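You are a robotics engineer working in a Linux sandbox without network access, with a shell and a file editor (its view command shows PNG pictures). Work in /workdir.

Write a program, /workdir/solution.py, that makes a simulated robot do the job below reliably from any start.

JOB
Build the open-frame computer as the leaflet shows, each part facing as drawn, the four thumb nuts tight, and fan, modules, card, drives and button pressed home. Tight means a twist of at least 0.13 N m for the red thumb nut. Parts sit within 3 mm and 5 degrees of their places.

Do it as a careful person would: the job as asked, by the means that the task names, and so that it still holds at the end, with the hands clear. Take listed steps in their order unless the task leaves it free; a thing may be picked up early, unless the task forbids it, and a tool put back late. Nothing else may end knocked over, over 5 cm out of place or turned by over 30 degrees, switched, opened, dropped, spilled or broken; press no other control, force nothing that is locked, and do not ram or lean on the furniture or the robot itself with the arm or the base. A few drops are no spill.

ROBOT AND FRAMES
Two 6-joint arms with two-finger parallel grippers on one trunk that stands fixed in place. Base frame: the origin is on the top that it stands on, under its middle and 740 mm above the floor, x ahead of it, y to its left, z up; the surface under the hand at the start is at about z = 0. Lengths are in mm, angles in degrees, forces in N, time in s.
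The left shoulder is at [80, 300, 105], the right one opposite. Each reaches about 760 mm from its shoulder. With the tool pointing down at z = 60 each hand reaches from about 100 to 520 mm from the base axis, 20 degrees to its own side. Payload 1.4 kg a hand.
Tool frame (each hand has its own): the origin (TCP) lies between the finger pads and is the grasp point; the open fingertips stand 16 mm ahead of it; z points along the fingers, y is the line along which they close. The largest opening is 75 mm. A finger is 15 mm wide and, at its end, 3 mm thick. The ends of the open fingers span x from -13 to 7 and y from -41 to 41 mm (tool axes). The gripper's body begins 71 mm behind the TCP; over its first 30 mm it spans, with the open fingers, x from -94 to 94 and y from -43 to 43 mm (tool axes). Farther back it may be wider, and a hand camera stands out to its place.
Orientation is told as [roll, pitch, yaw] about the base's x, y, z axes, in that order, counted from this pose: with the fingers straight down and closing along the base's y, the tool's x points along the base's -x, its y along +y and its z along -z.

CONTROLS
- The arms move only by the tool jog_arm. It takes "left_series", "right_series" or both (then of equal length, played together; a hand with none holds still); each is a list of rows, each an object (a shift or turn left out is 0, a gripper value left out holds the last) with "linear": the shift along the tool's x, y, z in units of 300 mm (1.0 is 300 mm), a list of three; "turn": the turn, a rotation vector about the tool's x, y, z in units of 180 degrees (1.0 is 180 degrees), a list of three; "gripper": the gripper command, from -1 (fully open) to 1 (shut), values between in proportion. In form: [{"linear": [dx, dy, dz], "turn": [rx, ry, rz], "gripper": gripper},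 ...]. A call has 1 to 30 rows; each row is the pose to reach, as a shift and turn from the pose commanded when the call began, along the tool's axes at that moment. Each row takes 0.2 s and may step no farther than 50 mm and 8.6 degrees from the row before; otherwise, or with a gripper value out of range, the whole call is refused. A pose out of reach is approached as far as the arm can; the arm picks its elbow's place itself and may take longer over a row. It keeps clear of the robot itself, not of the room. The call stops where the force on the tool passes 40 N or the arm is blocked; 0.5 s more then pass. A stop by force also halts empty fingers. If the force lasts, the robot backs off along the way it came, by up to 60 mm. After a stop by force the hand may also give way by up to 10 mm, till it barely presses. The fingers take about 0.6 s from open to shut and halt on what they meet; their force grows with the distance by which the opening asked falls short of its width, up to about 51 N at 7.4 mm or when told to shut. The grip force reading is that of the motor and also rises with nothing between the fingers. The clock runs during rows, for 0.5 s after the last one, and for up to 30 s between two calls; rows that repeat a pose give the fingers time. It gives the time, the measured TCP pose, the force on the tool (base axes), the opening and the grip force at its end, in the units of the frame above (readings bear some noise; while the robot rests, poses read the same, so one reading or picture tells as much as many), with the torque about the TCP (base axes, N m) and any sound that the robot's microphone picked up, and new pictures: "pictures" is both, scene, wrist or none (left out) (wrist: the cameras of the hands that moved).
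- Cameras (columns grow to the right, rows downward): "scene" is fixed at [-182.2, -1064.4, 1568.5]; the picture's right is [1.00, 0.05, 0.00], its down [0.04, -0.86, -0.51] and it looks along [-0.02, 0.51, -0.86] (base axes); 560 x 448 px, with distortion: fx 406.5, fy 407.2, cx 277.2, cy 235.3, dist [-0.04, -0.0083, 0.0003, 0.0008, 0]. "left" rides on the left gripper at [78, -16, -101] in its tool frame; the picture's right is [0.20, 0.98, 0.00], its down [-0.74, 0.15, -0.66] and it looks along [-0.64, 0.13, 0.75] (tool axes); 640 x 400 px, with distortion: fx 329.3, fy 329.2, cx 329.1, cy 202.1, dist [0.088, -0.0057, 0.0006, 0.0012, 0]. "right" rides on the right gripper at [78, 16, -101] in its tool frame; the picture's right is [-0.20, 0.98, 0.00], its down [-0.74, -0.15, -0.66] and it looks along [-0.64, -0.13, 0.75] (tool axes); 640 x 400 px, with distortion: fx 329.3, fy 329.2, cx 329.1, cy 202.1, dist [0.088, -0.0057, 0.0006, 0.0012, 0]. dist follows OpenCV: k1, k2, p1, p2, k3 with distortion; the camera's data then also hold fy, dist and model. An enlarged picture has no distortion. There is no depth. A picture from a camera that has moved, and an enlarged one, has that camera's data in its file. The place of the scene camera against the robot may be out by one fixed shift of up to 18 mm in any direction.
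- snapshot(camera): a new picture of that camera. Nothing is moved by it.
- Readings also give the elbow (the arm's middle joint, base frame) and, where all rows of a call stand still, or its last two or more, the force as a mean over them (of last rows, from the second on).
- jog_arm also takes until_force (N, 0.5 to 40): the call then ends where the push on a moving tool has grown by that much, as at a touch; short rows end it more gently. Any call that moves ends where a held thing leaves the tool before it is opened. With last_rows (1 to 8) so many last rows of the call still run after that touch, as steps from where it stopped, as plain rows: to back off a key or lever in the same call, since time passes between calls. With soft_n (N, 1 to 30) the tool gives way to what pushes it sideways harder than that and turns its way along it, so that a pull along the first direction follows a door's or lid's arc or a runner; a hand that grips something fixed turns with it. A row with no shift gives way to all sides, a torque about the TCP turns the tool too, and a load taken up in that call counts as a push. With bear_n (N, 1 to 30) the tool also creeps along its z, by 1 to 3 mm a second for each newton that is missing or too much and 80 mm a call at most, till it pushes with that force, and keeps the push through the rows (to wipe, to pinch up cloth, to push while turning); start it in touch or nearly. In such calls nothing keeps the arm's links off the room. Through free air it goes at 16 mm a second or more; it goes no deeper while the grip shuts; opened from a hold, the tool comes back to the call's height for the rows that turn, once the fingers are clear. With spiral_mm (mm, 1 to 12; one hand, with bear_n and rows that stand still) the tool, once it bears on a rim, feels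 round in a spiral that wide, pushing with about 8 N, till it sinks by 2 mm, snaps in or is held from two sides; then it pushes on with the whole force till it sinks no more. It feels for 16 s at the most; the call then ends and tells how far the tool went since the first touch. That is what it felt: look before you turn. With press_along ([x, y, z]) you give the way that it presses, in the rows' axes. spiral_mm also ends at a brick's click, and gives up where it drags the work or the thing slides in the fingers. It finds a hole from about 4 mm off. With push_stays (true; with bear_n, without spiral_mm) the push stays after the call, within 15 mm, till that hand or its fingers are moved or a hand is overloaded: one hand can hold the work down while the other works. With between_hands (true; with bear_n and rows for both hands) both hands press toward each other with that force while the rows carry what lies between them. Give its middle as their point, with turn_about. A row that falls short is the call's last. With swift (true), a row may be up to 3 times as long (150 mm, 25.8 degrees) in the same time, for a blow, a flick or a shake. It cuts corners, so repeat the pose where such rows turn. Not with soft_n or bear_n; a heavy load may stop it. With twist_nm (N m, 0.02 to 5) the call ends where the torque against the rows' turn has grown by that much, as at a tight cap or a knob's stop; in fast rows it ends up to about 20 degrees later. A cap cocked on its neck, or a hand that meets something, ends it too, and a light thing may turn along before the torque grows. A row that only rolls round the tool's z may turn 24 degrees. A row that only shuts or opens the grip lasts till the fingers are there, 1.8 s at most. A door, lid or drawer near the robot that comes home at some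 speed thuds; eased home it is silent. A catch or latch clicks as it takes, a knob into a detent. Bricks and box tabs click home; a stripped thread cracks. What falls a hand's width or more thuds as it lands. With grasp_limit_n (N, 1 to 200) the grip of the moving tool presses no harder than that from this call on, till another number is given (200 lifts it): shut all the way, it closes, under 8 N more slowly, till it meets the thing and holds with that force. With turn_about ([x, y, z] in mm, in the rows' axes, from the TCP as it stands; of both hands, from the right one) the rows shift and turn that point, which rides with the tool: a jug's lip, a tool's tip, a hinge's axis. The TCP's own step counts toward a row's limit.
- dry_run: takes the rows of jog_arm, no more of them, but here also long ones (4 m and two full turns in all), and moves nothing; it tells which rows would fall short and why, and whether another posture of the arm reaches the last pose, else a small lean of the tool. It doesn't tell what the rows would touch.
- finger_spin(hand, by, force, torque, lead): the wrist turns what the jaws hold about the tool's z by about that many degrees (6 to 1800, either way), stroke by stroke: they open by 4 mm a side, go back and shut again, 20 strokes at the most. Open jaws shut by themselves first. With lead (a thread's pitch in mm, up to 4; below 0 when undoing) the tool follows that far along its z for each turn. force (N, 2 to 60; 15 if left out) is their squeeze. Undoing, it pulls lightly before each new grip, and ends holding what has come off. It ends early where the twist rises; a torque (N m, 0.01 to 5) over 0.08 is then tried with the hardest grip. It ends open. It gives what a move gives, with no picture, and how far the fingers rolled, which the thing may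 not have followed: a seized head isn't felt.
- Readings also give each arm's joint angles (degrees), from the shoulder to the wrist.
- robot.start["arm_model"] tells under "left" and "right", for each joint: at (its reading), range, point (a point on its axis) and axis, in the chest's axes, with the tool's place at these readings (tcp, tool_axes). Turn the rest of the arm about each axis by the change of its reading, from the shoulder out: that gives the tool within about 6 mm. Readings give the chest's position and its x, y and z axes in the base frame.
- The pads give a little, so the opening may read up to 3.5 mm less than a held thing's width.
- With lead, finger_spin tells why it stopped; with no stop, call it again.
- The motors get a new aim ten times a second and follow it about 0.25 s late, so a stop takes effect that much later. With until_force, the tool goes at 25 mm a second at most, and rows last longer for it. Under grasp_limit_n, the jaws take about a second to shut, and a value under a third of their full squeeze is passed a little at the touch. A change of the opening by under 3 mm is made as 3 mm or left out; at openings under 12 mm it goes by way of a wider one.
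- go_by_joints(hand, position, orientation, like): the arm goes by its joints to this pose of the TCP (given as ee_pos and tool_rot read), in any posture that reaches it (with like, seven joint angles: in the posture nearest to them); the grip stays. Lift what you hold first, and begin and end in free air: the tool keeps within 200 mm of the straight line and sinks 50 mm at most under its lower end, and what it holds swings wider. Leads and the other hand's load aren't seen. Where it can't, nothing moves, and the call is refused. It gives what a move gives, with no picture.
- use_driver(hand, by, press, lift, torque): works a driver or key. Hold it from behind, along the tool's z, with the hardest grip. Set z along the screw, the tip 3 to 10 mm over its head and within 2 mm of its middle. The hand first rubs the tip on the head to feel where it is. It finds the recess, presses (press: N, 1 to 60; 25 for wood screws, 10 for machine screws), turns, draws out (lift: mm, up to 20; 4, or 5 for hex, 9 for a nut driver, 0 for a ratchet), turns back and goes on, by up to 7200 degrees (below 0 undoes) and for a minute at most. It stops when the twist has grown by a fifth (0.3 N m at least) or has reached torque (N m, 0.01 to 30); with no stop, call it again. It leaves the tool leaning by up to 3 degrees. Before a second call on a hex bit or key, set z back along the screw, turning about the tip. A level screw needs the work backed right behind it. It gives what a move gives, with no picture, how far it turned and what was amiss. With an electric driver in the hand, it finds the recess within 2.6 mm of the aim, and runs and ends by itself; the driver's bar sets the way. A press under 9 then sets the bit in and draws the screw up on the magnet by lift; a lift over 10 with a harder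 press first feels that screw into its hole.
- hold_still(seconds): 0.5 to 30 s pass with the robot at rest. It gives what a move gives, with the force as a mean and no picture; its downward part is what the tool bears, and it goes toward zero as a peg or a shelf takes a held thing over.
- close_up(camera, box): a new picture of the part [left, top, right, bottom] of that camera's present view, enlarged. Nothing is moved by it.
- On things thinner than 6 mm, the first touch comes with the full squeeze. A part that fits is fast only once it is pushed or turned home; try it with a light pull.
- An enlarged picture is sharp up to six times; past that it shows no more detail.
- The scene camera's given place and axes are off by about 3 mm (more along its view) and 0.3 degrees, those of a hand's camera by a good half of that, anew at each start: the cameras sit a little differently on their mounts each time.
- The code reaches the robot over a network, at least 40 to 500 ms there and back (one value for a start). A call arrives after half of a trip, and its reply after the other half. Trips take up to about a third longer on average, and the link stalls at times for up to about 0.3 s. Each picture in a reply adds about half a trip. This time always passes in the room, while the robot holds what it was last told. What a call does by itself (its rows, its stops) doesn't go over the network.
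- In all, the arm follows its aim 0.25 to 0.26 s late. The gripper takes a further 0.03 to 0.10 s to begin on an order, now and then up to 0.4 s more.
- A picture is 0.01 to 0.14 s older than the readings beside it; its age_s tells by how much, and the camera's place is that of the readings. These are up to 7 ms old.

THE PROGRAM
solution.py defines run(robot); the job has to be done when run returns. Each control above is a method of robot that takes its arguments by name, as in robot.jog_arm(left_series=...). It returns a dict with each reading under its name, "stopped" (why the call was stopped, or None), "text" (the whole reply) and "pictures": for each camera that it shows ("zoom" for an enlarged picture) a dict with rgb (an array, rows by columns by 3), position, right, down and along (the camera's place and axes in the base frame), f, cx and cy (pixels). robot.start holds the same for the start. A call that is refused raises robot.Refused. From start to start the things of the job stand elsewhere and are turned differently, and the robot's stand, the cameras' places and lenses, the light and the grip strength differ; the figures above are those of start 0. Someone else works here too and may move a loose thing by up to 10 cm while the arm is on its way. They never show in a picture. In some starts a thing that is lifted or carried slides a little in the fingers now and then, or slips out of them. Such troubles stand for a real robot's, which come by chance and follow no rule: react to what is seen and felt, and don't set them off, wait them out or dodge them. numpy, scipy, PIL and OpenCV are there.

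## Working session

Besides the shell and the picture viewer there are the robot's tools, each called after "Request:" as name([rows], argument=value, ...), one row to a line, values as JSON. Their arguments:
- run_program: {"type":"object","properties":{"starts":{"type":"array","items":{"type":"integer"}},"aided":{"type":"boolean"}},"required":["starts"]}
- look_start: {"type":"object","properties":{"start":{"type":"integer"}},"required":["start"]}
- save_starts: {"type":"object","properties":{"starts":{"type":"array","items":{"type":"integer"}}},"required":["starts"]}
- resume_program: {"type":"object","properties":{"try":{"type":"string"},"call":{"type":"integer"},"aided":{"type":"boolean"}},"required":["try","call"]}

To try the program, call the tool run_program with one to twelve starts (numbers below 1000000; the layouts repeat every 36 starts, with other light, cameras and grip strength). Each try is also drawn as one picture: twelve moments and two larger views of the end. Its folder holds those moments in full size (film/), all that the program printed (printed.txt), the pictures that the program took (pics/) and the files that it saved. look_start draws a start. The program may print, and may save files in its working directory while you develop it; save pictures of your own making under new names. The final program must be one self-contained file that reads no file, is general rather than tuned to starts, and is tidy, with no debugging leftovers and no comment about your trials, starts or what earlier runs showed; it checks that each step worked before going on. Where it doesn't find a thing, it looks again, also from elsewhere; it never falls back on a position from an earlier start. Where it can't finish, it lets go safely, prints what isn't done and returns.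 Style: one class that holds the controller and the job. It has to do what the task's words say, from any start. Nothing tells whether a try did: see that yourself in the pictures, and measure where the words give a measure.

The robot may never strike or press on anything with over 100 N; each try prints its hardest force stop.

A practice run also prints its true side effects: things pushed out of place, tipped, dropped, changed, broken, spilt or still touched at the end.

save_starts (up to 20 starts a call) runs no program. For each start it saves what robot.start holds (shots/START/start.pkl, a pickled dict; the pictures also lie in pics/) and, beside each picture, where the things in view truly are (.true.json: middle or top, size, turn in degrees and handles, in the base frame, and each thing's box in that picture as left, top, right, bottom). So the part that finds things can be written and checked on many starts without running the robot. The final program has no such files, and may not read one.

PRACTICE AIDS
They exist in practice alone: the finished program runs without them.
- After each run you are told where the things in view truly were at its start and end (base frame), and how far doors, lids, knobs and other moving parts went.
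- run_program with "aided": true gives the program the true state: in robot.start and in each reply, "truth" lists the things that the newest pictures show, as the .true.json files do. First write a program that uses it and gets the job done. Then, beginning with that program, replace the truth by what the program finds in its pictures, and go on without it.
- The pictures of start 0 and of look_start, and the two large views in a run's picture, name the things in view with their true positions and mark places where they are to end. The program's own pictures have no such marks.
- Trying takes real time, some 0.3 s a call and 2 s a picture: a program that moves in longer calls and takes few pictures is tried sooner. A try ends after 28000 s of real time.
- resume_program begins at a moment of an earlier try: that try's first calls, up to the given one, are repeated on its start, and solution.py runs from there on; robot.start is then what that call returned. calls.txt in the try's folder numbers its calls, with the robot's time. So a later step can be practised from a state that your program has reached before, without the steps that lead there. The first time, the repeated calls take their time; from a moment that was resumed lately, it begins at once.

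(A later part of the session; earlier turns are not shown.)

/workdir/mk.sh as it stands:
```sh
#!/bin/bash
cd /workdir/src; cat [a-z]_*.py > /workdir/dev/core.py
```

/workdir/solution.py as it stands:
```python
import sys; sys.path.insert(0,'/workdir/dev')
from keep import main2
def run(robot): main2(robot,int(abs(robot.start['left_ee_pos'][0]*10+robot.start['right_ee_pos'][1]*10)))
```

```bash
cd /workdir && cat src/h_hand.py
```

```text
    # ------------------------------------------------------------ taking and putting

    def by_size(self):
        return sorted((thing for thing in self.things if thing.kind != 'leaflet'), key=lambda thing: -thing.shape.radius)

    def hosts(self):
        return [thing for thing in self.things if thing.kind in ('frame', 'board') and thing.placed]

    def inspect(self, arm, thing, wider=0., beside=()):
        """Looks closely at a thing. Returns whether it was made out."""
        middle = apply(self.where(thing), thing.shape.middle)
        return thing.kind in self.look(arm, [*beside, thing], middle, 2 * thing.shape.radius + 30 + wider, thing)

    def withdraw(self, arm, distance):
        """Backs the hand off along its fingers, even where its commanded pose isn't known."""
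        if arm.synced:
            self.slide(arm, self.tool(arm) @ at(z=-distance), 8)
        else:
            self.drive(arm, posture(arm.home, np.array([chain(arm.home, arm.cmd)[6] @ at(z=-back) for back in np.linspace(4, distance + 5, 6)])))
            arm.cmd = arm.read

    def straddle(self, arm, width):
        """Sets the fingertips down on the ledge round the chip's lid, which is too low to grip by sight alone.
        Returns whether the lid is between them."""
        self.set_fingers(arm, width + .9)
        if arm.width < width + 3:
            self.dip(arm, DOWN, 5.5)
            self.set_fingers(arm, width - 3.5)
        return abs(arm.width - width) < 1.8

    def grasp(self, arm, thing, k, askew=None):
        """Shuts the fingers on a thing that rests somewhere or that the other hand holds."""
        part, giver = PARTS[thing.kind], thing.holder
        grip, width = part.grips[k], self.opening(thing, part.widths[k], thing.placed)
        beside = self.hosts() if thing.placed else []

        def tool(back):
            return self.where(thing) @ (grip if askew is None else askew) @ at(z=-back)

        need(self.travel(arm, self.solve(arm, tool(BACK)), width, [self.solve(arm, tool(-2))]), 'no way to it')
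        self.set_fingers(arm, width)
        self.look(arm, self.by_size(), subject=thing)
        if not (self.inspect(arm, thing, 15, beside) or self.inspect(arm, thing, 90, beside)):
            if giver is None and not thing.placed:
                self.forget(thing)
            raise RuntimeError('it is not where it was seen')
        self.slide(arm, tool(20))
        self.inspect(arm, thing, 0, beside)
        self.settle(arm, EYE, tool(20), [2, 1.2, 4, 2, 2, 2])
        short = 2 * (thing.kind == 'chip')
        for _ in range(2):
            self.slide(arm, tool(short), 5)
            self.inspect(arm, thing, 0, beside)
            self.settle(arm, EYE, tool(short), [1, .6 if short else 1, 1.5, 1.5, 3, 2])
            self.note('poised', arm, tool(short))
            if np.all(np.abs(between(self.tool(arm), tool(short))[:3]) < [3.5, 4, 4.5 - short]):
                if part.rescue[k] and not part.round:
                    self.dip(arm, DOWN, 3)
                if not short or self.straddle(arm, part.widths[k]):
                    self.set_fingers(arm, 0)
                break
        self.note('shut', arm, tool(0))
        if abs(arm.width - part.widths[k] + 1.2) > (1 if short else 3.5):
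            self.set_fingers(arm, width)
            self.withdraw(arm, BACK)
            raise RuntimeError('the fingers missed it')
        pads = at(z=PAD)
        slip = between(pads, inv(self.tool(arm)) @ tool(0) @ pads) * [1, 0, not short, 0, 1, 0]
        T = nudge(pads, slip) @ inv(grip @ pads)
        A = adjoint(inv(T) @ pads)
        arm.held, arm.grip = thing, k
        self.restart(thing, T, A @ spread([1, .4, 1], [1, 2.5, 1]) @ A.T, arm)
        if giver is not None:
            giver.held = None
            self.set_fingers(giver, self.opening(thing, part.widths[giver.grip]))
            self.withdraw(giver, BACK)

    def hangs(self, arm, stand, height):
        """Whether a stand has come up so far with the thing that was drawn out of it."""
        view = self.take(arm, stand.T[:3, 3], 2 * stand.shape.radius + 30)
        fits = [fit(view, stand.shape, inv(self.camera(arm)) @ at(z=z) @ stand.T, spread([3, 3, 1.5], [1 + z / 8, 1 + z / 8, 2]),
                    self.scene(view, stand), self.rng) for z in (0, height)]
        down, up = (0 if found is None else found.score * found.good for found in fits)
        self.note('hangs', arm, (down, up))
        return up > max(down - .1, .5)

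    def pick(self, arm, thing, k):
        """Takes a thing up. A slab is set upright first, or the groove of its light stand jams on it."""
        part = PARTS[thing.kind]
        self.park(self.partner(arm))
        thing.origin = thing.T
        self.grasp(arm, thing, k, self.outset(thing)[1](int(arm.side < 0), k)[1])
        rest = self.where(thing)
        stands = [stand for stand in self.all_of(thing.kind + '_stand')
                  if part.snaps and rest[2, 2] > .9 and norm(stand.T[:3, 3] - rest[:3, 3]) < 40]
        for slant in (0, 4, -4):
            if stands:
                self.slide(arm, at(z=rest[2, 3]) @ level(rest) @ at(**{part.yields: slant}) @ inv(thing.T), 3, 0)
            self.slide(arm, at(z=part.rise + 5) @ self.tool(arm), 6)
            self.inspect(arm, thing)
            if not any(self.hangs(arm, stand, self.where(thing)[2, 3] - rest[2, 3]) for stand in stands):
                break

    def hand_over(self, thing, arm, k):
        """Passes a held thing on to this arm."""
        giver = thing.holder
        T, cost = self.meeting(thing, *(k, giver.grip)[::arm.side])
        need(cost < np.inf, 'the hands cannot meet')
        q = self.solve(giver, T @ inv(thing.T))
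        if self.clearance(giver, q, giver.width, self.obstacles(giver), self.load(giver))[0] < 25:
            self.park(arm)
        need(self.travel(giver, q), 'no way to the other hand')
        self.inspect(giver, thing)
        self.grasp(arm, thing, k)
        self.inspect(giver, thing)
        self.inspect(arm, thing)

    def release(self, arm):
        """Opens the fingers and backs off."""
        thing, arm.held = arm.held, None
        self.restart(thing, self.where(thing), spread(1, 1.5))
        self.set_fingers(arm, self.opening(thing, PARTS[thing.kind].widths[arm.grip], True))
        self.withdraw(arm, BACK)

    def facing(self, thing, goal):
        """The turn of the goal that suits the grip with which a thing is held."""
        costs, crowded = self.station(thing, goal, True)
        hold = int(thing.holder.side < 0), thing.holder.grip
        need(costs[hold] < np.inf and crowded(*hold)[0] < np.inf, 'its place is out of reach with this grip')
        return crowded(*hold)[1]

    def put_down(self, thing, spot):
        arm, spot = thing.holder, spot @ self.facing(thing, spot)
        self.park(self.partner(arm))
        above = at(z=PARTS[thing.kind].rise + 10) @ spot @ inv(thing.T)
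        need(self.travel(arm, self.solve(arm, above)), 'no way to the table')
        self.look(arm, self.by_size(), subject=thing)
        self.slide(arm, at(z=6) @ spot @ inv(thing.T), 5)
        self.dip(arm, thing.T, self.where(thing)[2, 3] - spot[2, 3] + 6)
        self.release(arm)
        self.restart(thing, level(thing.T), spread([2, 2, .3], [.15, .15, 3]))
        self.inspect(arm, thing, 15)

    def lay_down(self, arm):
        """Lowers what a hand holds onto a free place on the table and lets go."""
        thing, tool = arm.held, self.tool(arm)
        lie = pose(((tool if tool[2, 2] < -.6 else DOWN) @ thing.T)[:3, :3])
        hull = apply(lie, thing.shape.hull)
        lie[:3, 3] = -hull[:, 0].mean(), -hull[:, 1].mean(), -hull[:, 2].min()
        room, tools = self.obstacles(arm), self.free_spots(thing, lie) @ lie @ inv(thing.T)
        costs = self.reach_cost(arm, tools, 40) + self.rng.uniform(0, 5, len(tools))
        (k,), cost = cheapest(costs, lambda k: self.crowding(arm, tools[k], arm.width + 8, room))
        need(cost < np.inf and self.travel(arm, self.solve(arm, at(z=40) @ tools[k])), 'there is no place to let go')
        self.slide(arm, tools[k], 5)
        self.release(arm)

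    def move_aside(self, thing):
        """Lays a thing that has fallen awkwardly down elsewhere, if it can be taken at all. It is then sought anew."""
        costs, crowded = self.outset(thing)
        (side, k), cost = cheapest(costs, lambda *hold: crowded(*hold)[0])
        if cost < np.inf and thing.T[2, 2] < .7:
            self.pick(self.arms[side], thing, k)
            self.lay_down(self.arms[side])
        self.forget(thing)

    def bring(self, things, goal):
        """Takes one of these things in a grip with which it can be put at the goal."""
        for _ in range(3):
            way, thing = self.best_way(things, goal)
            self.note('way', way, thing)
            if way.cost == np.inf and thing.holder is None:
                self.move_aside(thing)
            need(way.cost < np.inf, 'it is out of reach')
            self.current, self.holds, things = thing, way.holds, [thing]
            if thing.holder is None:
                self.pick(way.holds[0][0], thing, way.holds[0][1])
            for arm, k in way.holds[1:]:
                self.hand_over(thing, arm, k)
            if way.spot is None:
                return thing
            self.put_down(thing, way.spot)
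        raise RuntimeError('no grip suits its place')

    # ------------------------------------------------------------ fitting parts

    def offset(self, thing, host, seat):
        """The step from a seat, turned as suits the thing, to the thing."""
        steps = [between(self.where(host) @ seat @ turn, self.where(thing)) for turn in PARTS[thing.kind].turns]
        return min(steps, key=lambda step: abs(step[5]))

    def press(self, arm, force, sideways=(0, 0, 0)):
        """Pushes a held thing down, and then also sideways, with a growing force, and eases off again."""
        start, q, point = arm.cmd, self.joints(arm), self.where(arm.held)[:3, 3]
        down, aside = force * self.thrust(arm, q, point), self.thrust(arm, q, point, sideways)
        shares = [(min(step / (3 if np.any(sideways) else 6), 1), np.clip(step / 5 - .4, 0, 1)) for step in range(1, 13)]
        self.drive(arm, [np.clip(start + a * down + b * aside, LOW, HIGH) for a, b in shares] + [start] * 3)

    def insert(self, thing, host, seat):
        """Guides a held thing into its seat while both cameras look on, and pushes it home if the grip is central."""
        arm, part, partner = thing.holder, PARTS[thing.kind], self.partner(thing.holder)
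        seat, size = seat @ self.facing(thing, self.where(host) @ seat), 2 * thing.shape.radius + 30
        allowed, mouth = [.45, .45, 1, 1.8, 1.8, 1e3 if part.round else .5 / thing.shape.radius / DEG], mouth_height(thing.kind, seat)

        def goal(height):
            return self.where(host) @ seat @ at(z=height)

        def height():
            return between(goal(0), self.where(thing))[2]

        def on_rim():
            return height() > mouth - .7

        def check(wider=0):
            point = goal(height() / 2 + mouth / 2)[:3, 3]
            return set().union(*(self.look(eye, self.hosts() + [thing], point, size + wider, thing) for eye in eyes))

        def align():
            self.slide(arm, goal(mouth + 6) @ inv(thing.T), 5)
            for _ in range(4):
                check()
                above = height() - mouth
                if not 3 < above < 10:
                    self.dip(arm, thing.T, above - 6)
                if not self.settle(arm, thing.T, goal(mouth - 1) @ pose(p=bias), allowed, True, 4) and 3 < above < 10:
                    break

        def feel():
            """Touching the rim tells the depth at which the camera sees a small thing; then it is pushed toward the hole."""
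            if part.round and self.reply[arm.name + '_force'][2] > 3:
                sight = self.where(thing)[:3, 3] - self.camera(arm)[:3, 3]
                shift = sight / max(-sight[2], norm(sight) / 2) * np.clip(height() - mouth - .3, 0, 2.5)
                thing.T = thing.T @ pose(p=shift @ self.where(thing)[:3, :3])
            way = (goal(height()) - self.where(thing))[:3, 3] + self.rng.normal(0, [.2, .2, 0])
            self.press(arm, 3.5, 2.2 * way / norm(way))

        def stuck():
            return on_rim() or part.snaps and height() > part.rest + 6

        def lower():
            for _ in range(8 * (not on_rim())):
                before = height()
                if before > part.rest + 1:
                    self.slide(arm, goal(max(before - 12, part.rest - 3)) @ inv(thing.T), 4, 0)
                if height() > before - 2:
                    break

        def loosely_in():
            step = between(goal(part.rest), self.where(thing))
            return step[2] < min(3, (mouth - part.rest) / 2.2) and norm(step[:2]) < 2.5

        self.park(partner)
        need(self.travel(arm, self.solve(arm, goal(mouth + 18) @ inv(thing.T))), 'no way to its place')
        self.snapped, self.aim = False, (thing, goal)
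        central, bias = norm(apply(inv(thing.T), (0, 0, PAD))[:2]) < 13, np.zeros(3)
        for attempt in range(5):
            if not arm.synced:
                self.sync(arm)
            if attempt in (0, 2):
                eyes = [arm] + [partner] * self.watch(partner, goal(mouth + 5)[:3, 3], thing, spread(allowed[:3], allowed[3:]))
            seen = set().union(*(self.look(eye, self.by_size(), subject=thing) for eye in eyes))
            if not seen & check(30) & {'frame', 'board'}:
                self.slide(arm, at(z=50) @ self.tool(arm))
                self.follow_frame()
                raise RuntimeError('the frame is not where it was seen')
            align()
            self.note('settled', arm)
            self.dip(arm, thing.T, height() - mouth + 8)
            check()
            self.note('dipped', arm)
            missed = between(goal(height()), self.where(thing))[:3]
            lower()
            for _ in range(2):
                if stuck():
                    feel()
                    check()
                    self.note('felt', arm)
                    lower()
            if stuck():
                bias = np.clip(bias - np.clip(.3 * missed, -.6, .6), -1.5, 1.5)
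                continue
            for force in (part.push, part.push + 5)[:1 + part.snaps] if central or not part.snaps else [5]:
                if arm.synced and not self.snapped:
                    self.press(arm, force)
            check()
            self.note('down', arm)
            if self.snapped and not on_rim() or loosely_in() and (attempt > 0 or not (central and part.snaps)):
                self.release(arm)
                thing.placed = True
                check(20)
                self.note('released', arm)
                return
        self.slide(arm, goal(mouth + 18) @ inv(thing.T), 5)
        raise RuntimeError('it does not go in')

    def press_home(self, thing):
        """Takes a thing that lies loose in its seat by the middle and pushes it home. Returns whether it is made out."""
        part = PARTS[thing.kind]
        costs, crowded = self.station(thing, thing.T, True)
        (side, k), cost = cheapest(costs + 10 * part.costs, lambda *hold: crowded(*hold)[0])
        need(cost < np.inf, 'it cannot be pressed home')
        arm = self.arms[side]
        thing.T = thing.T @ crowded(side, k)[1]
        self.park(self.partner(arm))
        self.grasp(arm, thing, k)
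        self.note('regrip', arm)
        self.dip(arm, thing.T, 3)
        self.press(arm, part.push + 3)
        self.release(arm)
        return self.inspect(arm, thing, 20, self.hosts())
```

```bash
cd /workdir && cat src/f_find.py; cat dev/harness.py | head -120; cat dev/stub.py
```

```text
    # ------------------------------------------------------------ finding the parts

    def missing(self):
        return list(KIT - Counter(thing.kind for thing in self.things))

    def read_colours(self, view):
        """Judges the view's colours against the table's. Returns whether the table's colour is known."""
        arm, camera, (height, width) = view.arm, self.camera(view.arm), view.valid.shape
        v, u = np.mgrid[1:height:3, 1:width:3]
        sight = rays(view, np.c_[u.ravel(), v.ravel()])
        down = sight @ camera[:3, :3].T
        masks = (cast(self.scene(view)[:2], sight, view.up)[1] >= 0,
                 on_table(camera[:3, 3] - down * camera[2, 3] / np.minimum(down[:, 2:], -1e-3)))
        hands, table = (cv2.resize(cv2.dilate(mask.reshape(u.shape).astype(np.uint8), np.ones((3, 3))), (width, height)) > 0
                        for mask in masks)
        view.open = view.valid & ~hands
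        view.unexplained = view.open & table
        tones = np.log(cv2.GaussianBlur(view.rgb.astype(np.float32), (0, 0), .6) + 10) @ OPPONENT.T.astype(np.float32)
        wood = tones[view.unexplained & (tones[..., 1] > .12) & (tones[..., 2] > .2)]
        if len(wood) > 5000:
            arm.woods.append(np.median(wood, 0))
        if arm.woods:
            view.maps = colour_maps(tones - np.median(arm.woods[-1:] * (len(arm.woods) // 2) + arm.woods, 0))
        return bool(arm.woods)

    def examine(self, view, sighting, place, turn=EYE):
        """Fits the edges of a part that has been spotted. The fit's merit is 0 unless it is convincing."""
        sought, T, back = sighting.sought, sighting.T, inv(self.camera(view.arm))
        model, W = SHAPES[sought.kind], T @ place @ turn
        flat = pose(T[:3, :3], W[:3, 3])
        H, eye, A = self.sensitivity(view.arm, flat), inv(back @ flat)[:3, 3], adjoint(inv(W) @ flat)
        doubt, tilt = np.sqrt(np.diag(H @ self.cov @ H.T)), np.array(TILT.get(sought.kind, (.15, .15))) + 4 * sighting.raised
        shifts = np.eye(3) * (.05 * model.radius + 1.5) ** 2 + np.outer(eye, eye) * (doubt[2] / norm(eye) + .04 * sighting.raised) ** 2
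        cov = A @ block_diag(shifts, np.diag((np.r_[tilt + .4, 5] * DEG + doubt[3:]) ** 2)) @ A.T
        others = self.scene(view)[:2] + [(one, back @ T @ there) for one, there in sought.members if there is not place]
        found = fit(view, model, back @ W, cov, others, self.rng)
        self.note('spotted', view, (sought.kind, sighting.agreement, found, W))
        if found is None or found.count < 15 or not found.good or found.score < .42 or found.score * sighting.agreement < CONVINCING:
            return Record(merit=0.)
        found.merit, found.cov = found.score * sighting.agreement, cov
        found.freedom = A @ spread([40, 40, .4 + 20 * sighting.raised], [*tilt * (1 + sighting.raised), 15]) @ A.T
        return found

    def recognise(self, view, sighting, place):
        """Takes a spotted part whose edges fit for a known thing or a new one. Returns the thing, or None."""
        arm, kind, W, stand = view.arm, sighting.sought.kind, sighting.T @ place, sighting.sought.stand
        turns = PARTS[kind].turns if kind in PARTS else [EYE]
        known = min((thing for thing in self.all_of(kind) if thing.holder is None and not any(thing is one for one in view.matched)),
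                    key=lambda thing: norm(thing.T[:3, 3] - W[:3, 3]), default=None)
        turn = EYE if known is None or W[2, 2] < .7 else min(turns, key=lambda turn: norm(between(known.T, W @ turn)[3:]))
        found = self.examine(view, sighting, place, turn)
        if not found.merit:
            return None
        if known is not None:
            prior, H = self.expect(arm, known)
            step, room = between(prior, found.M), H @ self.cov @ H.T + inv(found.info + inv(found.cov)) + spread(.7, .5)
            step[5] *= len(turns) < 5
            if step @ inv(room) @ step > 35:
                if norm(step[:3]) < 18 + .1 * known.shape.radius and norm(step[3:]) < 12 * DEG:
                    self.cov += self.upset(None if known.placed else known, arm)
                else:
                    known = None
        if known is None:
            known = self.add_thing(kind, W @ turn, found.freedom)
        self.learn(view, known, found)
        known.merit, known.stand = min(known.merit + found.merit, 1.2), stand and (stand, place)
        return known

    def explain(self, view, camera, members):
        """Keeps the search off the part of a view that these shapes fill."""
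        hull = np.concatenate([apply(inv(camera) @ T, model.hull) for model, T in members])
        if hull[:, 2].max() > 20:
            outline = cv2.convexHull(project(view, hull[hull[:, 2] > 20]).astype(np.int32))
            view.unexplained &= cv2.fillConvexPoly(np.zeros(view.open.shape, np.uint8), outline, 1) == 0

    def discover(self, view, patterns, patience=2):
        """Finds things in a wide view by their colours."""
        view.matched = []
        for kind in dict.fromkeys(sought.kind for sought in patterns) if self.read_colours(view) else ():
            camera, found, failed = self.camera(view.arm), [], []
            sightings = [one for sought in patterns if sought.kind == kind for one in spot(view, camera, sought, self.rng)]
            for sighting in sorted(sightings, key=lambda one: -one.agreement):
                sought, T, count = sighting.sought, sighting.T, len(view.matched)
                steps = [between(T, other) for other, tried in failed if tried is sought]
                if sighting.agreement < .45 or len(failed) >= patience:
                    break
                if (any(norm(between(T, other)[:3]) < 1.2 * sought.radius for other, _ in found)
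                        or any(norm(step[:3]) < .15 * sought.radius and (abs(step[5]) < .3 or sought.radius < 25) for step in steps)):
                    continue
                for place in sought.places:
                    sighting.T = level(self.camera(view.arm) @ inv(camera) @ T)
                    view.matched += filter(None, [self.recognise(view, sighting, place)])
                (found if len(view.matched) > count else failed).append((T, sought))
                if len(view.matched) > count:
                    self.explain(view, camera, [(model, T @ place) for model, place in sought.members])
            self.weed(view, kind)
        if view.arm.woods:
            self.chart(view)

    def seek(self, view, kind, patterns):
        """Looks for a part that has gone astray, however and on whatever it has come to rest."""
        def vacant(sighting):
            return [place for place in sighting.sought.places
                    if all(norm((sighting.T @ place - self.where(thing))[:3, 3]) > 13 for thing in view.matched)]

        if not self.read_colours(view):
            return
        camera, view.matched = self.camera(view.arm), self.all_of(kind)
        for thing in view.matched:
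            self.explain(view, camera, [(thing.shape, self.where(thing))])
        sightings = [one for sought in patterns + FALLEN if sought.kind == kind for raised in (False, True)[:1 + (not sought.stand)]
                     for one in spot(view, camera, sought, self.rng, raised)[:3] if one.agreement > .4 and vacant(one)]
        fits = [self.examine(view, one, vacant(one)[0]) for one in sightings]
        if any(fitted.merit for fitted in fits):
            best, fitted = max(zip(sightings, fits), key=lambda pair: pair[1].merit * (1 - .15 * pair[0].raised))
            best.T = camera @ fitted.M @ inv(best.sought.places[0]) if best.raised else best.T
            found = list(filter(None, [self.recognise(view, best, place) for place in vacant(best)]))
            if found and not self.confirm(found[0]):
                self.things = [thing for thing in self.things if not any(thing is one for one in found)]
            view.matched = self.all_of(kind)
            self.weed(view, kind)

    def confirm(self, thing):
        """Looks at a thing from elsewhere. Returns whether it is made out."""
        for _ in range(2):
            arm = self.overlook(apply(thing.T, thing.shape.middle), 150 + thing.shape.radius)
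            if arm is not None:
                self.look(arm, self.by_size())
                if self.inspect(arm, thing, 30):
                    return True
        return False

    def weed(self, view, kind):
        """Drops the least convincing things of a kind where they overlap or are too many."""
        for thing in self.all_of(kind):
            X = apply(inv(self.camera(view.arm)) @ self.where(thing), thing.shape.hull)
            if not any(thing is one for one in view.matched) and X[:, 2].min() > 20 and lookup(view.open, project(view, X)).mean() > .9:
                thing.merit *= .6
        kept = []
        for thing in sorted(self.all_of(kind), key=lambda one: -one.merit - 9 * (one.holder is not None or one.placed and kind != 'frame')):
            if len(kept) < KIT[kind] and all(norm(self.where(thing)[:3, 3] - self.where(one)[:3, 3]) > 13 for one in kept):
                kept.append(thing)
            else:
                self.things = [one for one in self.things if one is not thing]

    def add_stands(self):
        """Puts a stand under each part that has lately been seen to rest on one."""
        for thing in [thing for thing in self.things if thing.stand]:
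            (kind, place), thing.stand = thing.stand, None
            self.things = [other for other in self.things if other.kind != kind]
            self.add_thing(kind, level(thing.T @ inv(place)), spread([3, 3, .3], [.15, .15, 2]))

    def chart(self, view):
        """Adds to a map of the table where a view shows paper and where wood."""
        X = apply(inv(self.camera(view.arm)), CHART)
        paper = view.open * (view.maps[list(TONES).index('white')] - view.maps[0])
        self.paper += lookup(paper, project(view, X)) * (X[..., 2] > 20)

    def add_leaflet(self):
        """Puts the leaflet, which only stands in the way, where the map shows paper along its foot and wood round it."""
        foot = np.arange(-200, 201, 10) - 96j
        probes = np.r_[foot + 8j, foot + 24j, foot - 10j, [side * x - 85j for side in (-1, 1) for x in range(218, 260, 4)]]
        signs, best = np.where(np.arange(len(probes)) < 2 * len(foot), 1, -1), np.array([580., 0, -90])
        for reach in ([130, 600, 40], [15, 60, 5]):
            guesses = best + self.rng.uniform(-1, 1, (40000, 3)) * reach
            points = (guesses[:, :2] @ [1, 1j])[:, None] + np.exp(1j * guesses[:, 2:] * DEG) * probes
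            best = guesses[(lookup(np.tanh(self.paper), np.stack([points.real, points.imag + 900], -1) / 5) @ signs).argmax()]
        self.add_thing('leaflet', at(*best[:2], 0, best[2]), spread(0, 0))

    def survey(self, arm, roll, phase=0.):
        """Sweeps the camera over the arm's half of the table and yields its views."""
        for swing in (np.arange(-100, 101, 28.5) + phase) * arm.side * np.sign(roll):
            T = arm.home @ at(yaw=swing) @ at(285 - 45 * (abs(swing) > 60), 0, 75, 0, -16) @ at(yaw=roll * arm.side) @ DOWN
            if self.travel(arm, self.solve(arm, T)):
                yield self.take(arm)

    def overlook(self, point, height=230):
        """Takes a camera to some place from which it looks down on a point. Returns its arm, or None."""
        for arm in sorted(self.free_arms(), key=lambda arm: norm(arm.home[:3, 3] - point) * self.rng.uniform(1, 1.3)):
            q, distance, sight = self.vantages(arm, point)
            room, costs = self.obstacles(arm), np.abs(distance - height) / 60 + 3 * sight[:, 2] + self.rng.random(len(q))
            for k in np.argsort(costs)[:30]:
                if self.frames(arm, q[k])[6, 2, 3] > height / 2 + 15 and self.clearance(arm, q[k], arm.width, room)[0] > 28:
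                    if self.travel(arm, q[k]):
                        return arm
                    break

    def search(self, kinds):
        """Looks again till all things of these kinds are known: where one was last seen, then everywhere."""
        def wanted():
            return [kind for kind in self.missing() if kind in kinds]

        def views():
            for spread_out in (0, 0, 50, 80, 80, 120, 120) if self.last_seen is not None else ():
                arm = self.overlook(np.r_[self.last_seen[:2, 3] + self.rng.normal(0, spread_out, 2), 10])
                if arm is not None:
                    yield self.take(arm)
            for arm, roll in itertools.product(self.free_arms(), (-50, 20, 95)):
                self.park(self.partner(arm))
                yield from self.survey(arm, roll, self.rng.uniform(-14, 14))

        patterns = [sought for sought in DELIVERED + LEFT_OVER
                    if sum(thing.placed for thing in self.all_of(sought.kind)) + len(sought.places) <= KIT[sought.kind]]
        for view in views() if wanted() else ():
            if self.last_seen is None:
                self.discover(view, patterns)
            else:
                self.seek(view, wanted()[0], patterns)
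            if not wanted():
                break
        self.add_stands()

    def follow_frame(self):
        """Finds the frame again after it has been moved, and takes all that is on it along."""
        frame = self.all_of('frame')[0]
        old, load = frame.T, [thing for thing in self.things if thing.placed and thing is not frame]
        sought = pattern('frame', 'black', [at(z=PLATE_Z)], None, [(thing.shape, inv(level(old)) @ thing.T) for thing in load])
        self.things = [thing for thing in self.things if not thing.placed]
        for spread_out in (0, 30, 60, 60, 90, 90):
            arm = None if self.all_of('frame') else self.overlook(old[:3, 3] + self.rng.normal(0, [spread_out, spread_out, 0]))
            if arm is not None:
                self.discover(self.take(arm), [sought], 4)
        found = self.all_of('frame')
        for thing in load if found else ():
            self.restart(thing, found[0].T @ inv(old) @ thing.T, spread(1, .5))
        self.things += load + [frame] * (not found)

    def free_arms(self):
        return [arm for arm in self.arms if arm.held is None]

    def begin(self):
        for arm in self.arms:
            self.sync(arm)
            self.calibrate_mount(arm)
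            self.slide(arm, at(-50, 0, 45) @ self.tool(arm), 15)
            self.set_fingers(arm, 0)
            self.park(arm)
        for arm in self.arms:
            for roll in (-85, 85):
                for view in self.survey(arm, roll):
                    self.discover(view, DELIVERED)
            self.park(arm)
        self.add_leaflet()
        self.search(KIT)
import sys,time,pickle,os
os.environ['OPENBLAS_NUM_THREADS']='1'
sys.path.insert(0,'/workdir/dev')
import core
from core import *
np.set_printoptions(precision=2,suppress=True,linewidth=220)
NAMES={'open frame':('frame',PLATE_Z-23),'green motherboard':('board',21.6-36),'white spacer':('spacer',-8),'red thumb nut':('nut',-10),'start button':('button',-12),'cpu chip':('chip',-2),
 'heat sink':('sink',-18),'heat sink fan':('fan',-8),'ram module':('module',-17),'graphics card':('card',-38),'solid-state drive':('drive',-50),'chip stand':('chip_stand',-7),
 'module stand':('module_stand',-5),'card stand':('card_stand',-8),'drive stand':('drive_stand',-11),'motherboard rest':('board_stand',-10),'computer leaflet':('leaflet',-133)}
def tpose(t):
    k,dz=NAMES[t['name']];c=t['centre'];return k,at(c[0],c[1],c[2]+dz,t['yaw'])@at(y=2.9*(k=='card'))
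def ypr(T): return np.r_[T[:3,3],Rotation.from_matrix(T[:3,:3]).as_euler('ZYX',degrees=True)]
def dd(s): return np.r_[s[:3],s[3:]/DEG]
core.ypr=ypr;core.dd=dd
def overlay(view,items,others,s=1.):
    o=(255*(view.rgb[...,::-1]/255.)**.75).astype(np.uint8);o=cv2.resize(o,None,fx=s,fy=s,interpolation=cv2.INTER_CUBIC) if s!=1 else o.copy()
    for m,M in items:
        e=visible_edges(view,m,M,[x for x in others if not np.allclose(x[1],M,atol=4) or x[0] is not m],900)
        if not len(e.u): continue
        off,q=edge_candidates(view,e,3,.8,3);good=(q*(np.abs(off)<1.3)).max(1)>.3
        for u,g in zip(e.u,good): cv2.circle(o,tuple(np.round(((u+.5)*s-.5)*8).astype(int)),6,(0,255,255) if g else (255,0,255),-1,cv2.LINE_AA,3)
    return o
class Spy:
    def __init__(s,r): sys.stdout=open('log.txt','w',1);s.r=r;s.start=r.start;s.Refused=r.Refused;s.truth=r.start.get('truth');s.n=0;s.t={};s.time=0
    def __getattr__(s,name):
        f=getattr(s.r,name)
        def g(**k):
            t=time.time();o=f(**k);s.n+=1;s.t[name]=s.t.get(name,0)+time.time()-t;s.time=o.get('time',s.time)
            if o.get('pictures'): s.truth=o.get('truth')
            if o.get('stopped'): print('  STOP',s.n,name,o['stopped'])
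            for kk in o:
                if kk not in s.start and 'every row' not in kk and not kk.startswith('stop') and not o.get('pictures') and 'mean force' not in kk and 'joints allow' not in kk: print('  KEY',s.n,kk,o[kk])
            for l in o.get('text','').split('\n'):
                if l and not l.startswith(('time','left_','right_','chest','stop','heard','every row is')) and 'joints allow a turn' not in l and not o.get('pictures'): print('  #',s.n,l[:400])
            return o
        return g
class Dev(Builder):
    cheat=False;verbose=0
    def __init__(s,robot):
        s.views=[];s.calls=[];s.t0=time.time();s.tm={};super().__init__(Spy(robot))
    def say(s,*a): print(f'[{s.robot.n} {s.robot.time:.0f}s {time.time()-s.t0:.0f}r]',*a,flush=True)
    def call(s,control,**k):
        o=super().call(control,**k)
        s.calls.append(dict(n=s.robot.n,control=control,stopped=o.get('stopped'),opts={a:b for a,b in k.items() if 'series' not in a},arms=[dict(cmd=a.cmd,read=a.read,synced=a.synced,F=o[a.name+'_force'],M=o[a.name+'_ft_torque'],w=a.width,held=a.held and a.held.kind,moved=a.name+'_series' in k) for a in s.arms]))
        return o
    def note(s,what,arm,thing=None):
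        if what=='spotted':
            k,a,f,W=thing;r=s.views[arm.no];r.setdefault('spots',[]).append((k,float(a),0 if f is None else float(f.score),W[:2,3].round()))
            if f is not None and f.good and f.count>=15 and f.score*a>=CONVINCING: r['fits'].append((k,f.M,float(f.score),True,None))
            return
        if what in('poised','shut'): s.say('   ',what,dd(between(thing,s.tool(arm))).round(1),'w',arm.width,f'v{len(s.views)-1}');return
        if what=='hangs': s.say('    stand',np.round(thing,2),ypr(s.where(arm.held)).round(1),'HANGS'*int(thing[1]>max(thing[0]-.1,.5)));return
        if what=='way':
            s.say('WAY',thing.kind,ypr(s.where(thing))[[0,1,3]].round(),round(float(arm.cost),1),[(a.name,int(k),ypr(PARTS[thing.kind].grips[k]@at(z=PAD)@DOWN).round().astype(int).tolist()) for a,k in getattr(arm,'holds',[])],'' if getattr(arm,'spot',None) is None else ypr(arm.spot)[[0,1,3]].round());return
        t,goal=s.aim;s.say(' ',what,t.kind,dd(between(goal(0),s.where(t))),'F',s.reply[arm.name+'_force'],'w',arm.width,f'v{len(s.views)-1}')
    def settle(s,arm,T,goal,allowed,*a,**k):
        n=s.robot.n;e0=dd(between(goal,s.tool(arm)@T));r=super().settle(arm,T,goal,allowed,*a,**k)
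        if s.verbose and s.robot.n>n: s.say('   settle',r,s.robot.n-n,e0,'->',dd(between(goal,s.tool(arm)@T)))
        return r
    def set_fingers(s,arm,width,**k):
        super().set_fingers(arm,width,**k)
        if 27<width<34 and s.current is not None and s.current.kind=='chip': s.say('    fingers',width,'->',arm.width,'F',s.reply[arm.name+'_force'],'z',(s.tool(arm)@at(z=16))[2,3].round(1))
    def checkpoint(s,name):
        d={k:v for k,v in s.__dict__.items() if k not in('robot','views','calls','t0','tm','reply','aim','holds')}
        d['reply']={k:v for k,v in s.reply.items() if k!='pictures'};d['n']=s.robot.n;d['time']=s.robot.time
        pickle.dump(d,open(f'ck_{s.robot.n}.pkl','wb'));s.say('CHECKPOINT',name)
    @classmethod
    def restore(c,robot,run,n):
        import glob
        s=c.__new__(c);d=pickle.load(open(glob.glob(f'/workdir/runs/{run}*')[0]+f'/ck_{n}.pkl','rb'));s.robot=Spy(robot);s.robot.n=d.pop('n');s.robot.time=d.pop('time')
        s.__dict__.update(d);s.views=[];s.calls=[];s.t0=time.time();s.tm={}
        for t in s.things: t.shape=SHAPES[t.kind];t.placed|=t.kind=='frame'
        s.__dict__.pop('verbose',0);s.snapped=False;s.holds=[];s.__dict__.setdefault('last_seen',None);s.__dict__.setdefault('paper',np.zeros(CHART.shape[:2]))
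        for t in s.things: t.__dict__.setdefault('shunned',0.);t.__dict__.setdefault('stand',None);t.__dict__.setdefault('merit',1.);t.__dict__.setdefault('origin',t.T)
        if run<'033':
            for t in s.all_of('card'): t.T=t.T@at(y=2.9)
        for a in s.arms: a.__dict__.setdefault('woods',[]);a.drift=slice(a.states.stop-6,a.states.stop)
        return s
    def take(s,arm,point=None,size=60.):
        v=super().take(arm,point,size);v.no=len(s.views);v.truth=s.robot.truth
        os.makedirs('v',exist_ok=True);name=os.path.abspath(f'v/{v.no}.'+('png' if point is None and not getattr(s,'done',0) else 'jpg'));cv2.imwrite(name,v.rgb,[] if name[-3:]=='png' else [cv2.IMWRITE_JPEG_QUALITY,93,cv2.IMWRITE_JPEG_SAMPLING_FACTOR,cv2.IMWRITE_JPEG_SAMPLING_FACTOR_444])
        s.views.append(dict(file=name,f=v.f,centre=v.centre,valid=cv2.imencode('.png',v.valid.astype(np.uint8))[1],arm=arm.name,width=arm.width,mount=arm.mount,read=arm.read,cmd=arm.cmd,up=v.up,call=s.robot.n,truth=v.truth,fits=[],
            camera=s.tool(arm)@arm.mount,other=(s.partner(arm).width,s.tool(s.partner(arm))),things=[(t.kind,s.where(t)) for t in s.things]))
        return v
    def measure(s,view,thing,*a,**k):
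        t=time.time();prior=inv(s.tool(view.arm)@view.arm.mount)@s.where(thing);f=super().measure(view,thing,*a,**k);s.tm['fit']=s.tm.get('fit',0)+time.time()-t
        r=s.views[view.no];r['camera']=s.tool(view.arm)@view.arm.mount;r['things']=[(t.kind,s.where(t)) for t in s.things]
        if f is not None:
            r['fits'].append((thing.kind,f.M,float(f.score),bool(f.good),prior))
            if s.verbose>1 or (s.verbose and not f.good): print(f'    v{view.no} {thing.kind} score {f.score:.2f} n {f.count:.0f} step',dd(f.step),'' if f.good else 'BAD')
        return f
    def route(s,*a,**k):
        t=time.time();p=super().route(*a,**k);s.tm['route']=s.tm.get('route',0)+time.time()-t
        if p is None: s.say('NO ROUTE',a[0].name,s.joints(a[0]),a[1])
        return p
    def discover(s,view,*a,**k):
        if not s.cheat: return super().discover(view,*a,**k)
        for t in view.truth or []:
            if t['name'] not in NAMES: continue
            k,T=tpose(t)
            if not any(o.kind==k and norm(s.where(o)[:2,3]-T[:2,3])<15 for o in s.things) and (k in s.missing() or 'stand' in k):
                if s.last_seen is not None: s.say('REFOUND',t,'last',ypr(s.last_seen))
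                s.add_thing(k,T,spread([1,1,3 if k=='frame' else .3],[3,.3,1] if k=='module' else [.15,2 if k=='card' else .15,1]) if k!='leaflet' else spread(10,3))
        for t in sorted(s.things,key=lambda t:-t.shape.radius):
            if t.kind!='leaflet': s.measure(view,t)
    def install(s,kind,host,seat):
        r=super().install(kind,host,seat);t=s.current;H=s.all_of(host)[0].T@seat
        s.say('DONE' if r is None else 'GAVE UP',kind,'est',dd(s.offset(t,s.all_of(host)[0],seat)) if t is not None else '','true',[ypr(inv(H)@T)[:4] for T in s.truth_of(kind) if norm(T[:2,3]-H[:2,3])<15],s.snapped)
        s.done=getattr(s,'done',0)+(r is None);s.checkpoint(kind);return r
    def job(s,last=99):
        try:
            if not s.things: s.begin();s.checkpoint('survey')
            for st in STEPS[getattr(s,'done',0):last]:
                if s.install(*st) is not None: break
            s.finish()
        except Exception:
            import traceback;traceback.print_exc(file=sys.stdout)
        finally: s.dump()
    def truth_of(s,kind): return [tpose(t)[1] for t in s.robot.truth or [] if t['name'] in NAMES and NAMES[t['name']][0]==kind]
    def dump(s):
import sys; sys.path.insert(0,'/workdir/dev')
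from harness import *
def run(robot): Dev(robot).job()
```

```bash
cd /workdir && ./mk.sh && cp dev/stub.py solution.py && python -c "import solution"
```

```text
(no output)
```

Request:
run_program(starts=[87,83,88,76,75,77], aided=true)

```text
start 87: the program ran to its end; ended at 3546 s after 1910 calls; force stops 0; side effects: oc ram1 is still touched; picture: runs/048_start87/film.png
truly, at the start (base frame, mm): open frame middle [220.0, 209.0, 23.0], turned -89.0 degrees; green motherboard middle [180.0, 504.0, 36.0], turned -89.0 degrees; cpu chip middle [290.0, -28.0, 16.0], turned -90.0 degrees; heat sink middle [278.0, -182.0, 18.0], turned -71.0 degrees; red thumb nut middle [482.0, -96.0, 10.0], turned -173.0 degrees; heat sink fan middle [221.0, 782.0, 8.0], turned -164.0 degrees; ram module middle [335.0, 536.0, 21.0], turned -79.0 degrees; ram module middle [372.0, 543.0, 21.0], turned -79.0 degrees; graphics card middle [219.0, -326.0, 42.0], turned -89.0 degrees; solid-state drive middle [205.0, 653.0, 54.0], turned -82.0 degrees; solid-state drive middle [199.0, 692.0, 54.0], turned -82.0 degrees; start button middle [169.0, -39.0, 12.0], turned -142.0 degrees; computer leaflet middle [516.0, 166.0, 133.0], turned -89.0 degrees; card stand middle [222.0, -328.0, 8.0], turned -89.0 degrees; module stand middle [353.0, 540.0, 5.0], turned -79.0 degrees; chip stand middle [290.0, -28.0, 7.0], turned -90.0 degrees
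truly, at the end (base frame, mm): open frame middle [220.0, 209.0, 23.0], turned -90.0 degrees; green motherboard middle [219.0, 260.0, 48.0], turned -90.0 degrees; white spacer middle [296.0, 355.0, 24.0], turned -153.0 degrees; cpu chip middle [228.0, 238.0, 39.0], turned -90.0 degrees; heat sink middle [227.0, 239.0, 59.0], turned -89.0 degrees; red thumb nut middle [227.0, 293.0, 58.0], turned 99.0 degrees; red thumb nut middle [298.0, 167.0, 44.0], turned 153.0 degrees; heat sink fan middle [227.0, 239.0, 79.0], turned -180.0 degrees; ram module middle [335.0, 536.0, 21.0], turned -79.0 degrees; ram module middle [372.0, 543.0, 21.0], turned -79.0 degrees; graphics card middle [219.0, -326.0, 42.0], turned -89.0 degrees; solid-state drive middle [205.0, 653.0, 54.0], turned -82.0 degrees; solid-state drive middle [199.0, 692.0, 54.0], turned -82.0 degrees; start button middle [169.0, -39.0, 12.0], turned -142.0 degrees; module stand middle [353.0, 540.0, 5.0], turned -79.0 degrees; motherboard rest middle [180.0, 504.0, 10.0], turned -89.0 degrees

start 83: the program ran to its end; ended at 2473 s after 1314 calls; force stops 0; side effects: oc ram1 is still touched; picture: runs/048_start83/film.png
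truly, at the start (base frame, mm): open frame middle [320.0, 222.0, 23.0], turned -3.0 degrees; green motherboard middle [306.0, 480.0, 36.0], turned -90.0 degrees; cpu chip middle [441.0, -9.0, 16.0], turned -67.0 degrees; heat sink middle [258.0, -21.0, 18.0], turned 99.0 degrees; heat sink fan middle [250.0, 673.0, 8.0], turned 67.0 degrees; ram module middle [514.0, 465.0, 21.0], turned -54.0 degrees; ram module middle [545.0, 488.0, 21.0], turned -54.0 degrees; graphics card middle [346.0, -267.0, 42.0], turned -106.0 degrees; solid-state drive middle [419.0, 674.0, 54.0], turned -83.0 degrees; solid-state drive middle [415.0, 713.0, 54.0], turned -83.0 degrees; card stand middle [349.0, -269.0, 8.0], turned -106.0 degrees; module stand middle [529.0, 476.0, 5.0], turned -54.0 degrees; computer leaflet middle [628.0, 135.0, 133.0], turned -90.0 degrees; chip stand middle [441.0, -9.0, 7.0], turned -67.0 degrees; drive stand middle [417.0, 694.0, 11.0], turned -83.0 degrees
truly, at the end (base frame, mm): open frame middle [320.0, 222.0, 23.0], turned -3.0 degrees; green motherboard middle [267.0, 224.0, 48.0], turned -3.0 degrees; heat sink middle [288.0, 231.0, 59.0], turned 177.0 degrees; heat sink fan middle [288.0, 231.0, 79.0], turned -3.0 degrees; ram module middle [514.0, 465.0, 21.0], turned -54.0 degrees; ram module middle [544.0, 487.0, 21.0], turned -54.0 degrees; graphics card middle [346.0, -267.0, 42.0], turned -106.0 degrees; solid-state drive middle [419.0, 674.0, 54.0], turned -83.0 degrees; solid-state drive middle [415.0, 713.0, 54.0], turned -83.0 degrees; module stand middle [529.0, 476.0, 5.0], turned -54.0 degrees; motherboard rest middle [306.0, 480.0, 10.0], turned -90.0 degrees; drive stand middle [417.0, 694.0, 11.0], turned -83.0 degrees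; card stand middle [349.0, -269.0, 8.0], turned -106.0 degrees; computer leaflet middle [628.0, 135.0, 133.0], turned -90.0 degrees

start 88: the program ran to its end; ended at 2284 s after 1195 calls; force stops 0; side effects: oc ram1 is still touched; picture: runs/048_start88/film.png
truly, at the start (base frame, mm): open frame middle [259.0, 224.0, 23.0], turned 91.0 degrees; green motherboard middle [303.0, 545.0, 36.0], turned -90.0 degrees; cpu chip middle [280.0, -9.0, 16.0], turned -67.0 degrees; heat sink middle [454.0, -25.0, 18.0], turned -90.0 degrees; red thumb nut middle [407.0, 322.0, 10.0], turned -62.0 degrees; heat sink fan middle [156.0, 491.0, 8.0], turned -37.0 degrees; ram module middle [431.0, 478.0, 21.0], turned -85.0 degrees; ram module middle [469.0, 481.0, 21.0], turned -85.0 degrees; graphics card middle [350.0, -245.0, 42.0], turned -59.0 degrees; solid-state drive middle [313.0, 732.0, 54.0], turned -93.0 degrees; solid-state drive middle [315.0, 772.0, 54.0], turned -93.0 degrees; start button middle [226.0, -79.0, 12.0], turned -68.0 degrees; card stand middle [353.0, -245.0, 8.0], turned -59.0 degrees; module stand middle [450.0, 480.0, 5.0], turned -85.0 degrees; computer leaflet middle [630.0, 245.0, 133.0], turned -89.0 degrees; chip stand middle [280.0, -9.0, 7.0], turned -67.0 degrees
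truly, at the end (base frame, mm): open frame middle [260.0, 224.0, 23.0], turned 91.0 degrees; green motherboard middle [261.0, 171.0, 48.0], turned 91.0 degrees; heat sink middle [254.0, 193.0, 59.0], turned -89.0 degrees; heat sink fan middle [254.0, 193.0, 79.0], turned -89.0 degrees; ram module middle [431.0, 478.0, 21.0], turned -85.0 degrees; ram module middle [469.0, 481.0, 21.0], turned -85.0 degrees; graphics card middle [350.0, -245.0, 42.0], turned -59.0 degrees; solid-state drive middle [313.0, 732.0, 54.0], turned -93.0 degrees; solid-state drive middle [315.0, 772.0, 54.0], turned -93.0 degrees; start button middle [226.0, -79.0, 12.0], turned -68.0 degrees; module stand middle [450.0, 480.0, 5.0], turned -85.0 degrees; motherboard rest middle [303.0, 545.0, 10.0], turned -90.0 degrees; computer leaflet middle [630.0, 245.0, 133.0], turned -89.0 degrees; drive stand middle [314.0, 752.0, 11.0], turned -93.0 degrees; card stand middle [353.0, -245.0, 8.0], turned -59.0 degrees

start 76: the program ran to its end; ended at 2454 s after 1216 calls; force stops 0; side effects: oc ram1 is still touched; picture: runs/048_start76/film.png
truly, at the start (base frame, mm): open frame middle [260.0, 148.0, 23.0], turned -94.0 degrees; green motherboard middle [265.0, 454.0, 36.0], turned -92.0 degrees; cpu chip middle [223.0, -102.0, 16.0], turned -92.0 degrees; heat sink middle [470.0, -229.0, 18.0], turned -6.0 degrees; red thumb nut middle [426.0, 159.0, 10.0], turned 64.0 degrees; heat sink fan middle [519.0, 620.0, 8.0], turned -13.0 degrees; ram module middle [404.0, 440.0, 21.0], turned -87.0 degrees; ram module middle [441.0, 442.0, 21.0], turned -87.0 degrees; graphics card middle [349.0, -347.0, 42.0], turned -57.0 degrees; solid-state drive middle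 [238.0, 626.0, 54.0], turned -76.0 degrees; solid-state drive middle [228.0, 664.0, 54.0], turned -76.0 degrees; start button middle [30.0, 113.0, 12.0], turned 35.0 degrees; card stand middle [352.0, -346.0, 8.0], turned -57.0 degrees; module stand middle [423.0, 441.0, 5.0], turned -87.0 degrees; computer leaflet middle [569.0, 122.0, 133.0], turned -92.0 degrees; chip stand middle [223.0, -102.0, 7.0], turned -92.0 degrees
truly, at the end (base frame, mm): open frame middle [260.0, 148.0, 23.0], turned -94.0 degrees; green motherboard middle [263.0, 200.0, 48.0], turned -95.0 degrees; white spacer middle [348.0, 288.0, 24.0], turned -26.0 degrees; cpu chip middle [269.0, 177.0, 39.0], turned -95.0 degrees; heat sink middle [270.0, 176.0, 59.0], turned 85.0 degrees; red thumb nut middle [333.0, 100.0, 44.0], turned -151.0 degrees; red thumb nut middle [274.0, 232.0, 58.0], turned 10.0 degrees; heat sink fan middle [270.0, 176.0, 79.0], turned -94.0 degrees; ram module middle [403.0, 440.0, 21.0], turned -87.0 degrees; ram module middle [441.0, 442.0, 21.0], turned -87.0 degrees; graphics card middle [349.0, -347.0, 42.0], turned -57.0 degrees; solid-state drive middle [238.0, 626.0, 54.0], turned -76.0 degrees; solid-state drive middle [228.0, 664.0, 54.0], turned -76.0 degrees; start button middle [30.0, 113.0, 12.0], turned 35.0 degrees; module stand middle [422.0, 441.0, 5.0], turned -87.0 degrees; motherboard rest middle [265.0, 454.0, 10.0], turned -92.0 degrees

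start 75: the program ran to its end; ended at 2042 s after 1213 calls; force stops 0; side effects: oc ram1 is still touched; picture: runs/048_start75/film.png
truly, at the start (base frame, mm): open frame middle [344.0, 149.0, 23.0], turned -96.0 degrees; green motherboard middle [304.0, 453.0, 36.0], turned -86.0 degrees; cpu chip middle [273.0, -98.0, 16.0], turned -90.0 degrees; heat sink middle [500.0, -249.0, 18.0], turned 39.0 degrees; red thumb nut middle [388.0, -125.0, 10.0], turned -69.0 degrees; heat sink fan middle [152.0, 670.0, 8.0], turned -136.0 degrees; ram module middle [457.0, 480.0, 21.0], turned -106.0 degrees; ram module middle [493.0, 469.0, 21.0], turned -106.0 degrees; graphics card middle [214.0, -358.0, 42.0], turned -65.0 degrees; solid-state drive middle [329.0, 603.0, 54.0], turned -93.0 degrees; solid-state drive middle [332.0, 643.0, 54.0], turned -93.0 degrees; start button middle [483.0, -77.0, 12.0], turned -94.0 degrees; drive stand middle [331.0, 623.0, 11.0], turned -93.0 degrees; card stand middle [217.0, -358.0, 8.0], turned -65.0 degrees; chip stand middle [273.0, -98.0, 7.0], turned -90.0 degrees; module stand middle [475.0, 474.0, 5.0], turned -106.0 degrees
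truly, at the end (base frame, mm): open frame middle [344.0, 149.0, 23.0], turned -96.0 degrees; green motherboard middle [350.0, 201.0, 48.0], turned -96.0 degrees; heat sink middle [356.0, 179.0, 59.0], turned 83.0 degrees; heat sink fan middle [356.0, 179.0, 79.0], turned 173.0 degrees; ram module middle [457.0, 480.0, 21.0], turned -106.0 degrees; ram module middle [493.0, 469.0, 21.0], turned -106.0 degrees; graphics card middle [214.0, -358.0, 42.0], turned -65.0 degrees; solid-state drive middle [329.0, 603.0, 54.0], turned -93.0 degrees; solid-state drive middle [332.0, 643.0, 54.0], turned -93.0 degrees; module stand middle [475.0, 474.0, 5.0], turned -106.0 degrees; motherboard rest middle [304.0, 453.0, 10.0], turned -86.0 degrees; drive stand middle [331.0, 623.0, 11.0], turned -93.0 degrees; card stand middle [217.0, -358.0, 8.0], turned -65.0 degrees; computer leaflet middle [633.0, 107.0, 133.0], turned -90.0 degrees; chip stand middle [273.0, -98.0, 7.0], turned -90.0 degrees

start 77: the program ran to its end; ended at 1361 s after 637 calls; force stops 0; side effects: none; picture: runs/048_start77/film.png
truly, at the start (base frame, mm): open frame middle [333.0, -254.0, 23.0], turned -101.0 degrees; green motherboard middle [317.0, 60.0, 36.0], turned -89.0 degrees; white spacer middle [152.0, -536.0, 8.0], turned 118.0 degrees; cpu chip middle [413.0, -510.0, 16.0], turned -79.0 degrees; heat sink middle [241.0, -526.0, 18.0], turned -69.0 degrees; red thumb nut middle [340.0, -614.0, 10.0], turned 7.0 degrees; red thumb nut middle [435.0, -616.0, 10.0], turned 17.0 degrees; red thumb nut middle [266.0, -642.0, 10.0], turned -66.0 degrees; heat sink fan middle [149.0, 183.0, 8.0], turned -13.0 degrees; ram module middle [435.0, 45.0, 21.0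], turned -90.0 degrees; ram module middle [473.0, 45.0, 21.0], turned -90.0 degrees; graphics card middle [376.0, -772.0, 42.0], turned -107.0 degrees; solid-state drive middle [376.0, 224.0, 54.0], turned -90.0 degrees; solid-state drive middle [376.0, 264.0, 54.0], turned -90.0 degrees; start button middle [102.0, -640.0, 12.0], turned -147.0 degrees; drive stand middle [376.0, 244.0, 11.0], turned -90.0 degrees
truly, at the end (base frame, mm): open frame middle [333.0, -254.0, 23.0], turned -101.0 degrees; green motherboard middle [317.0, 60.0, 36.0], turned -89.0 degrees; white spacer middle [235.0, -104.0, 8.0], turned 78.0 degrees; white spacer middle [343.0, -318.0, 24.0], turned 142.0 degrees; white spacer middle [136.0, -341.0, 8.0], turned -146.0 degrees; cpu chip middle [413.0, -510.0, 16.0], turned -79.0 degrees; heat sink middle [168.0, -473.0, 18.0], turned -69.0 degrees; red thumb nut middle [340.0, -614.0, 10.0], turned 7.0 degrees; red thumb nut middle [435.0, -616.0, 10.0], turned 17.0 degrees; red thumb nut middle [97.0, -406.0, 10.0], turned 43.0 degrees; red thumb nut middle [266.0, -642.0, 10.0], turned -66.0 degrees; heat sink fan middle [149.0, 183.0, 8.0], turned -13.0 degrees; graphics card middle [376.0, -772.0, 42.0], turned -107.0 degrees; solid-state drive middle [376.0, 224.0, 54.0], turned -90.0 degrees; solid-state drive middle [376.0, 264.0, 54.0], turned -90.0 degrees; start button middle [102.0, -640.0, 12.0], turned -147.0 degrees
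```

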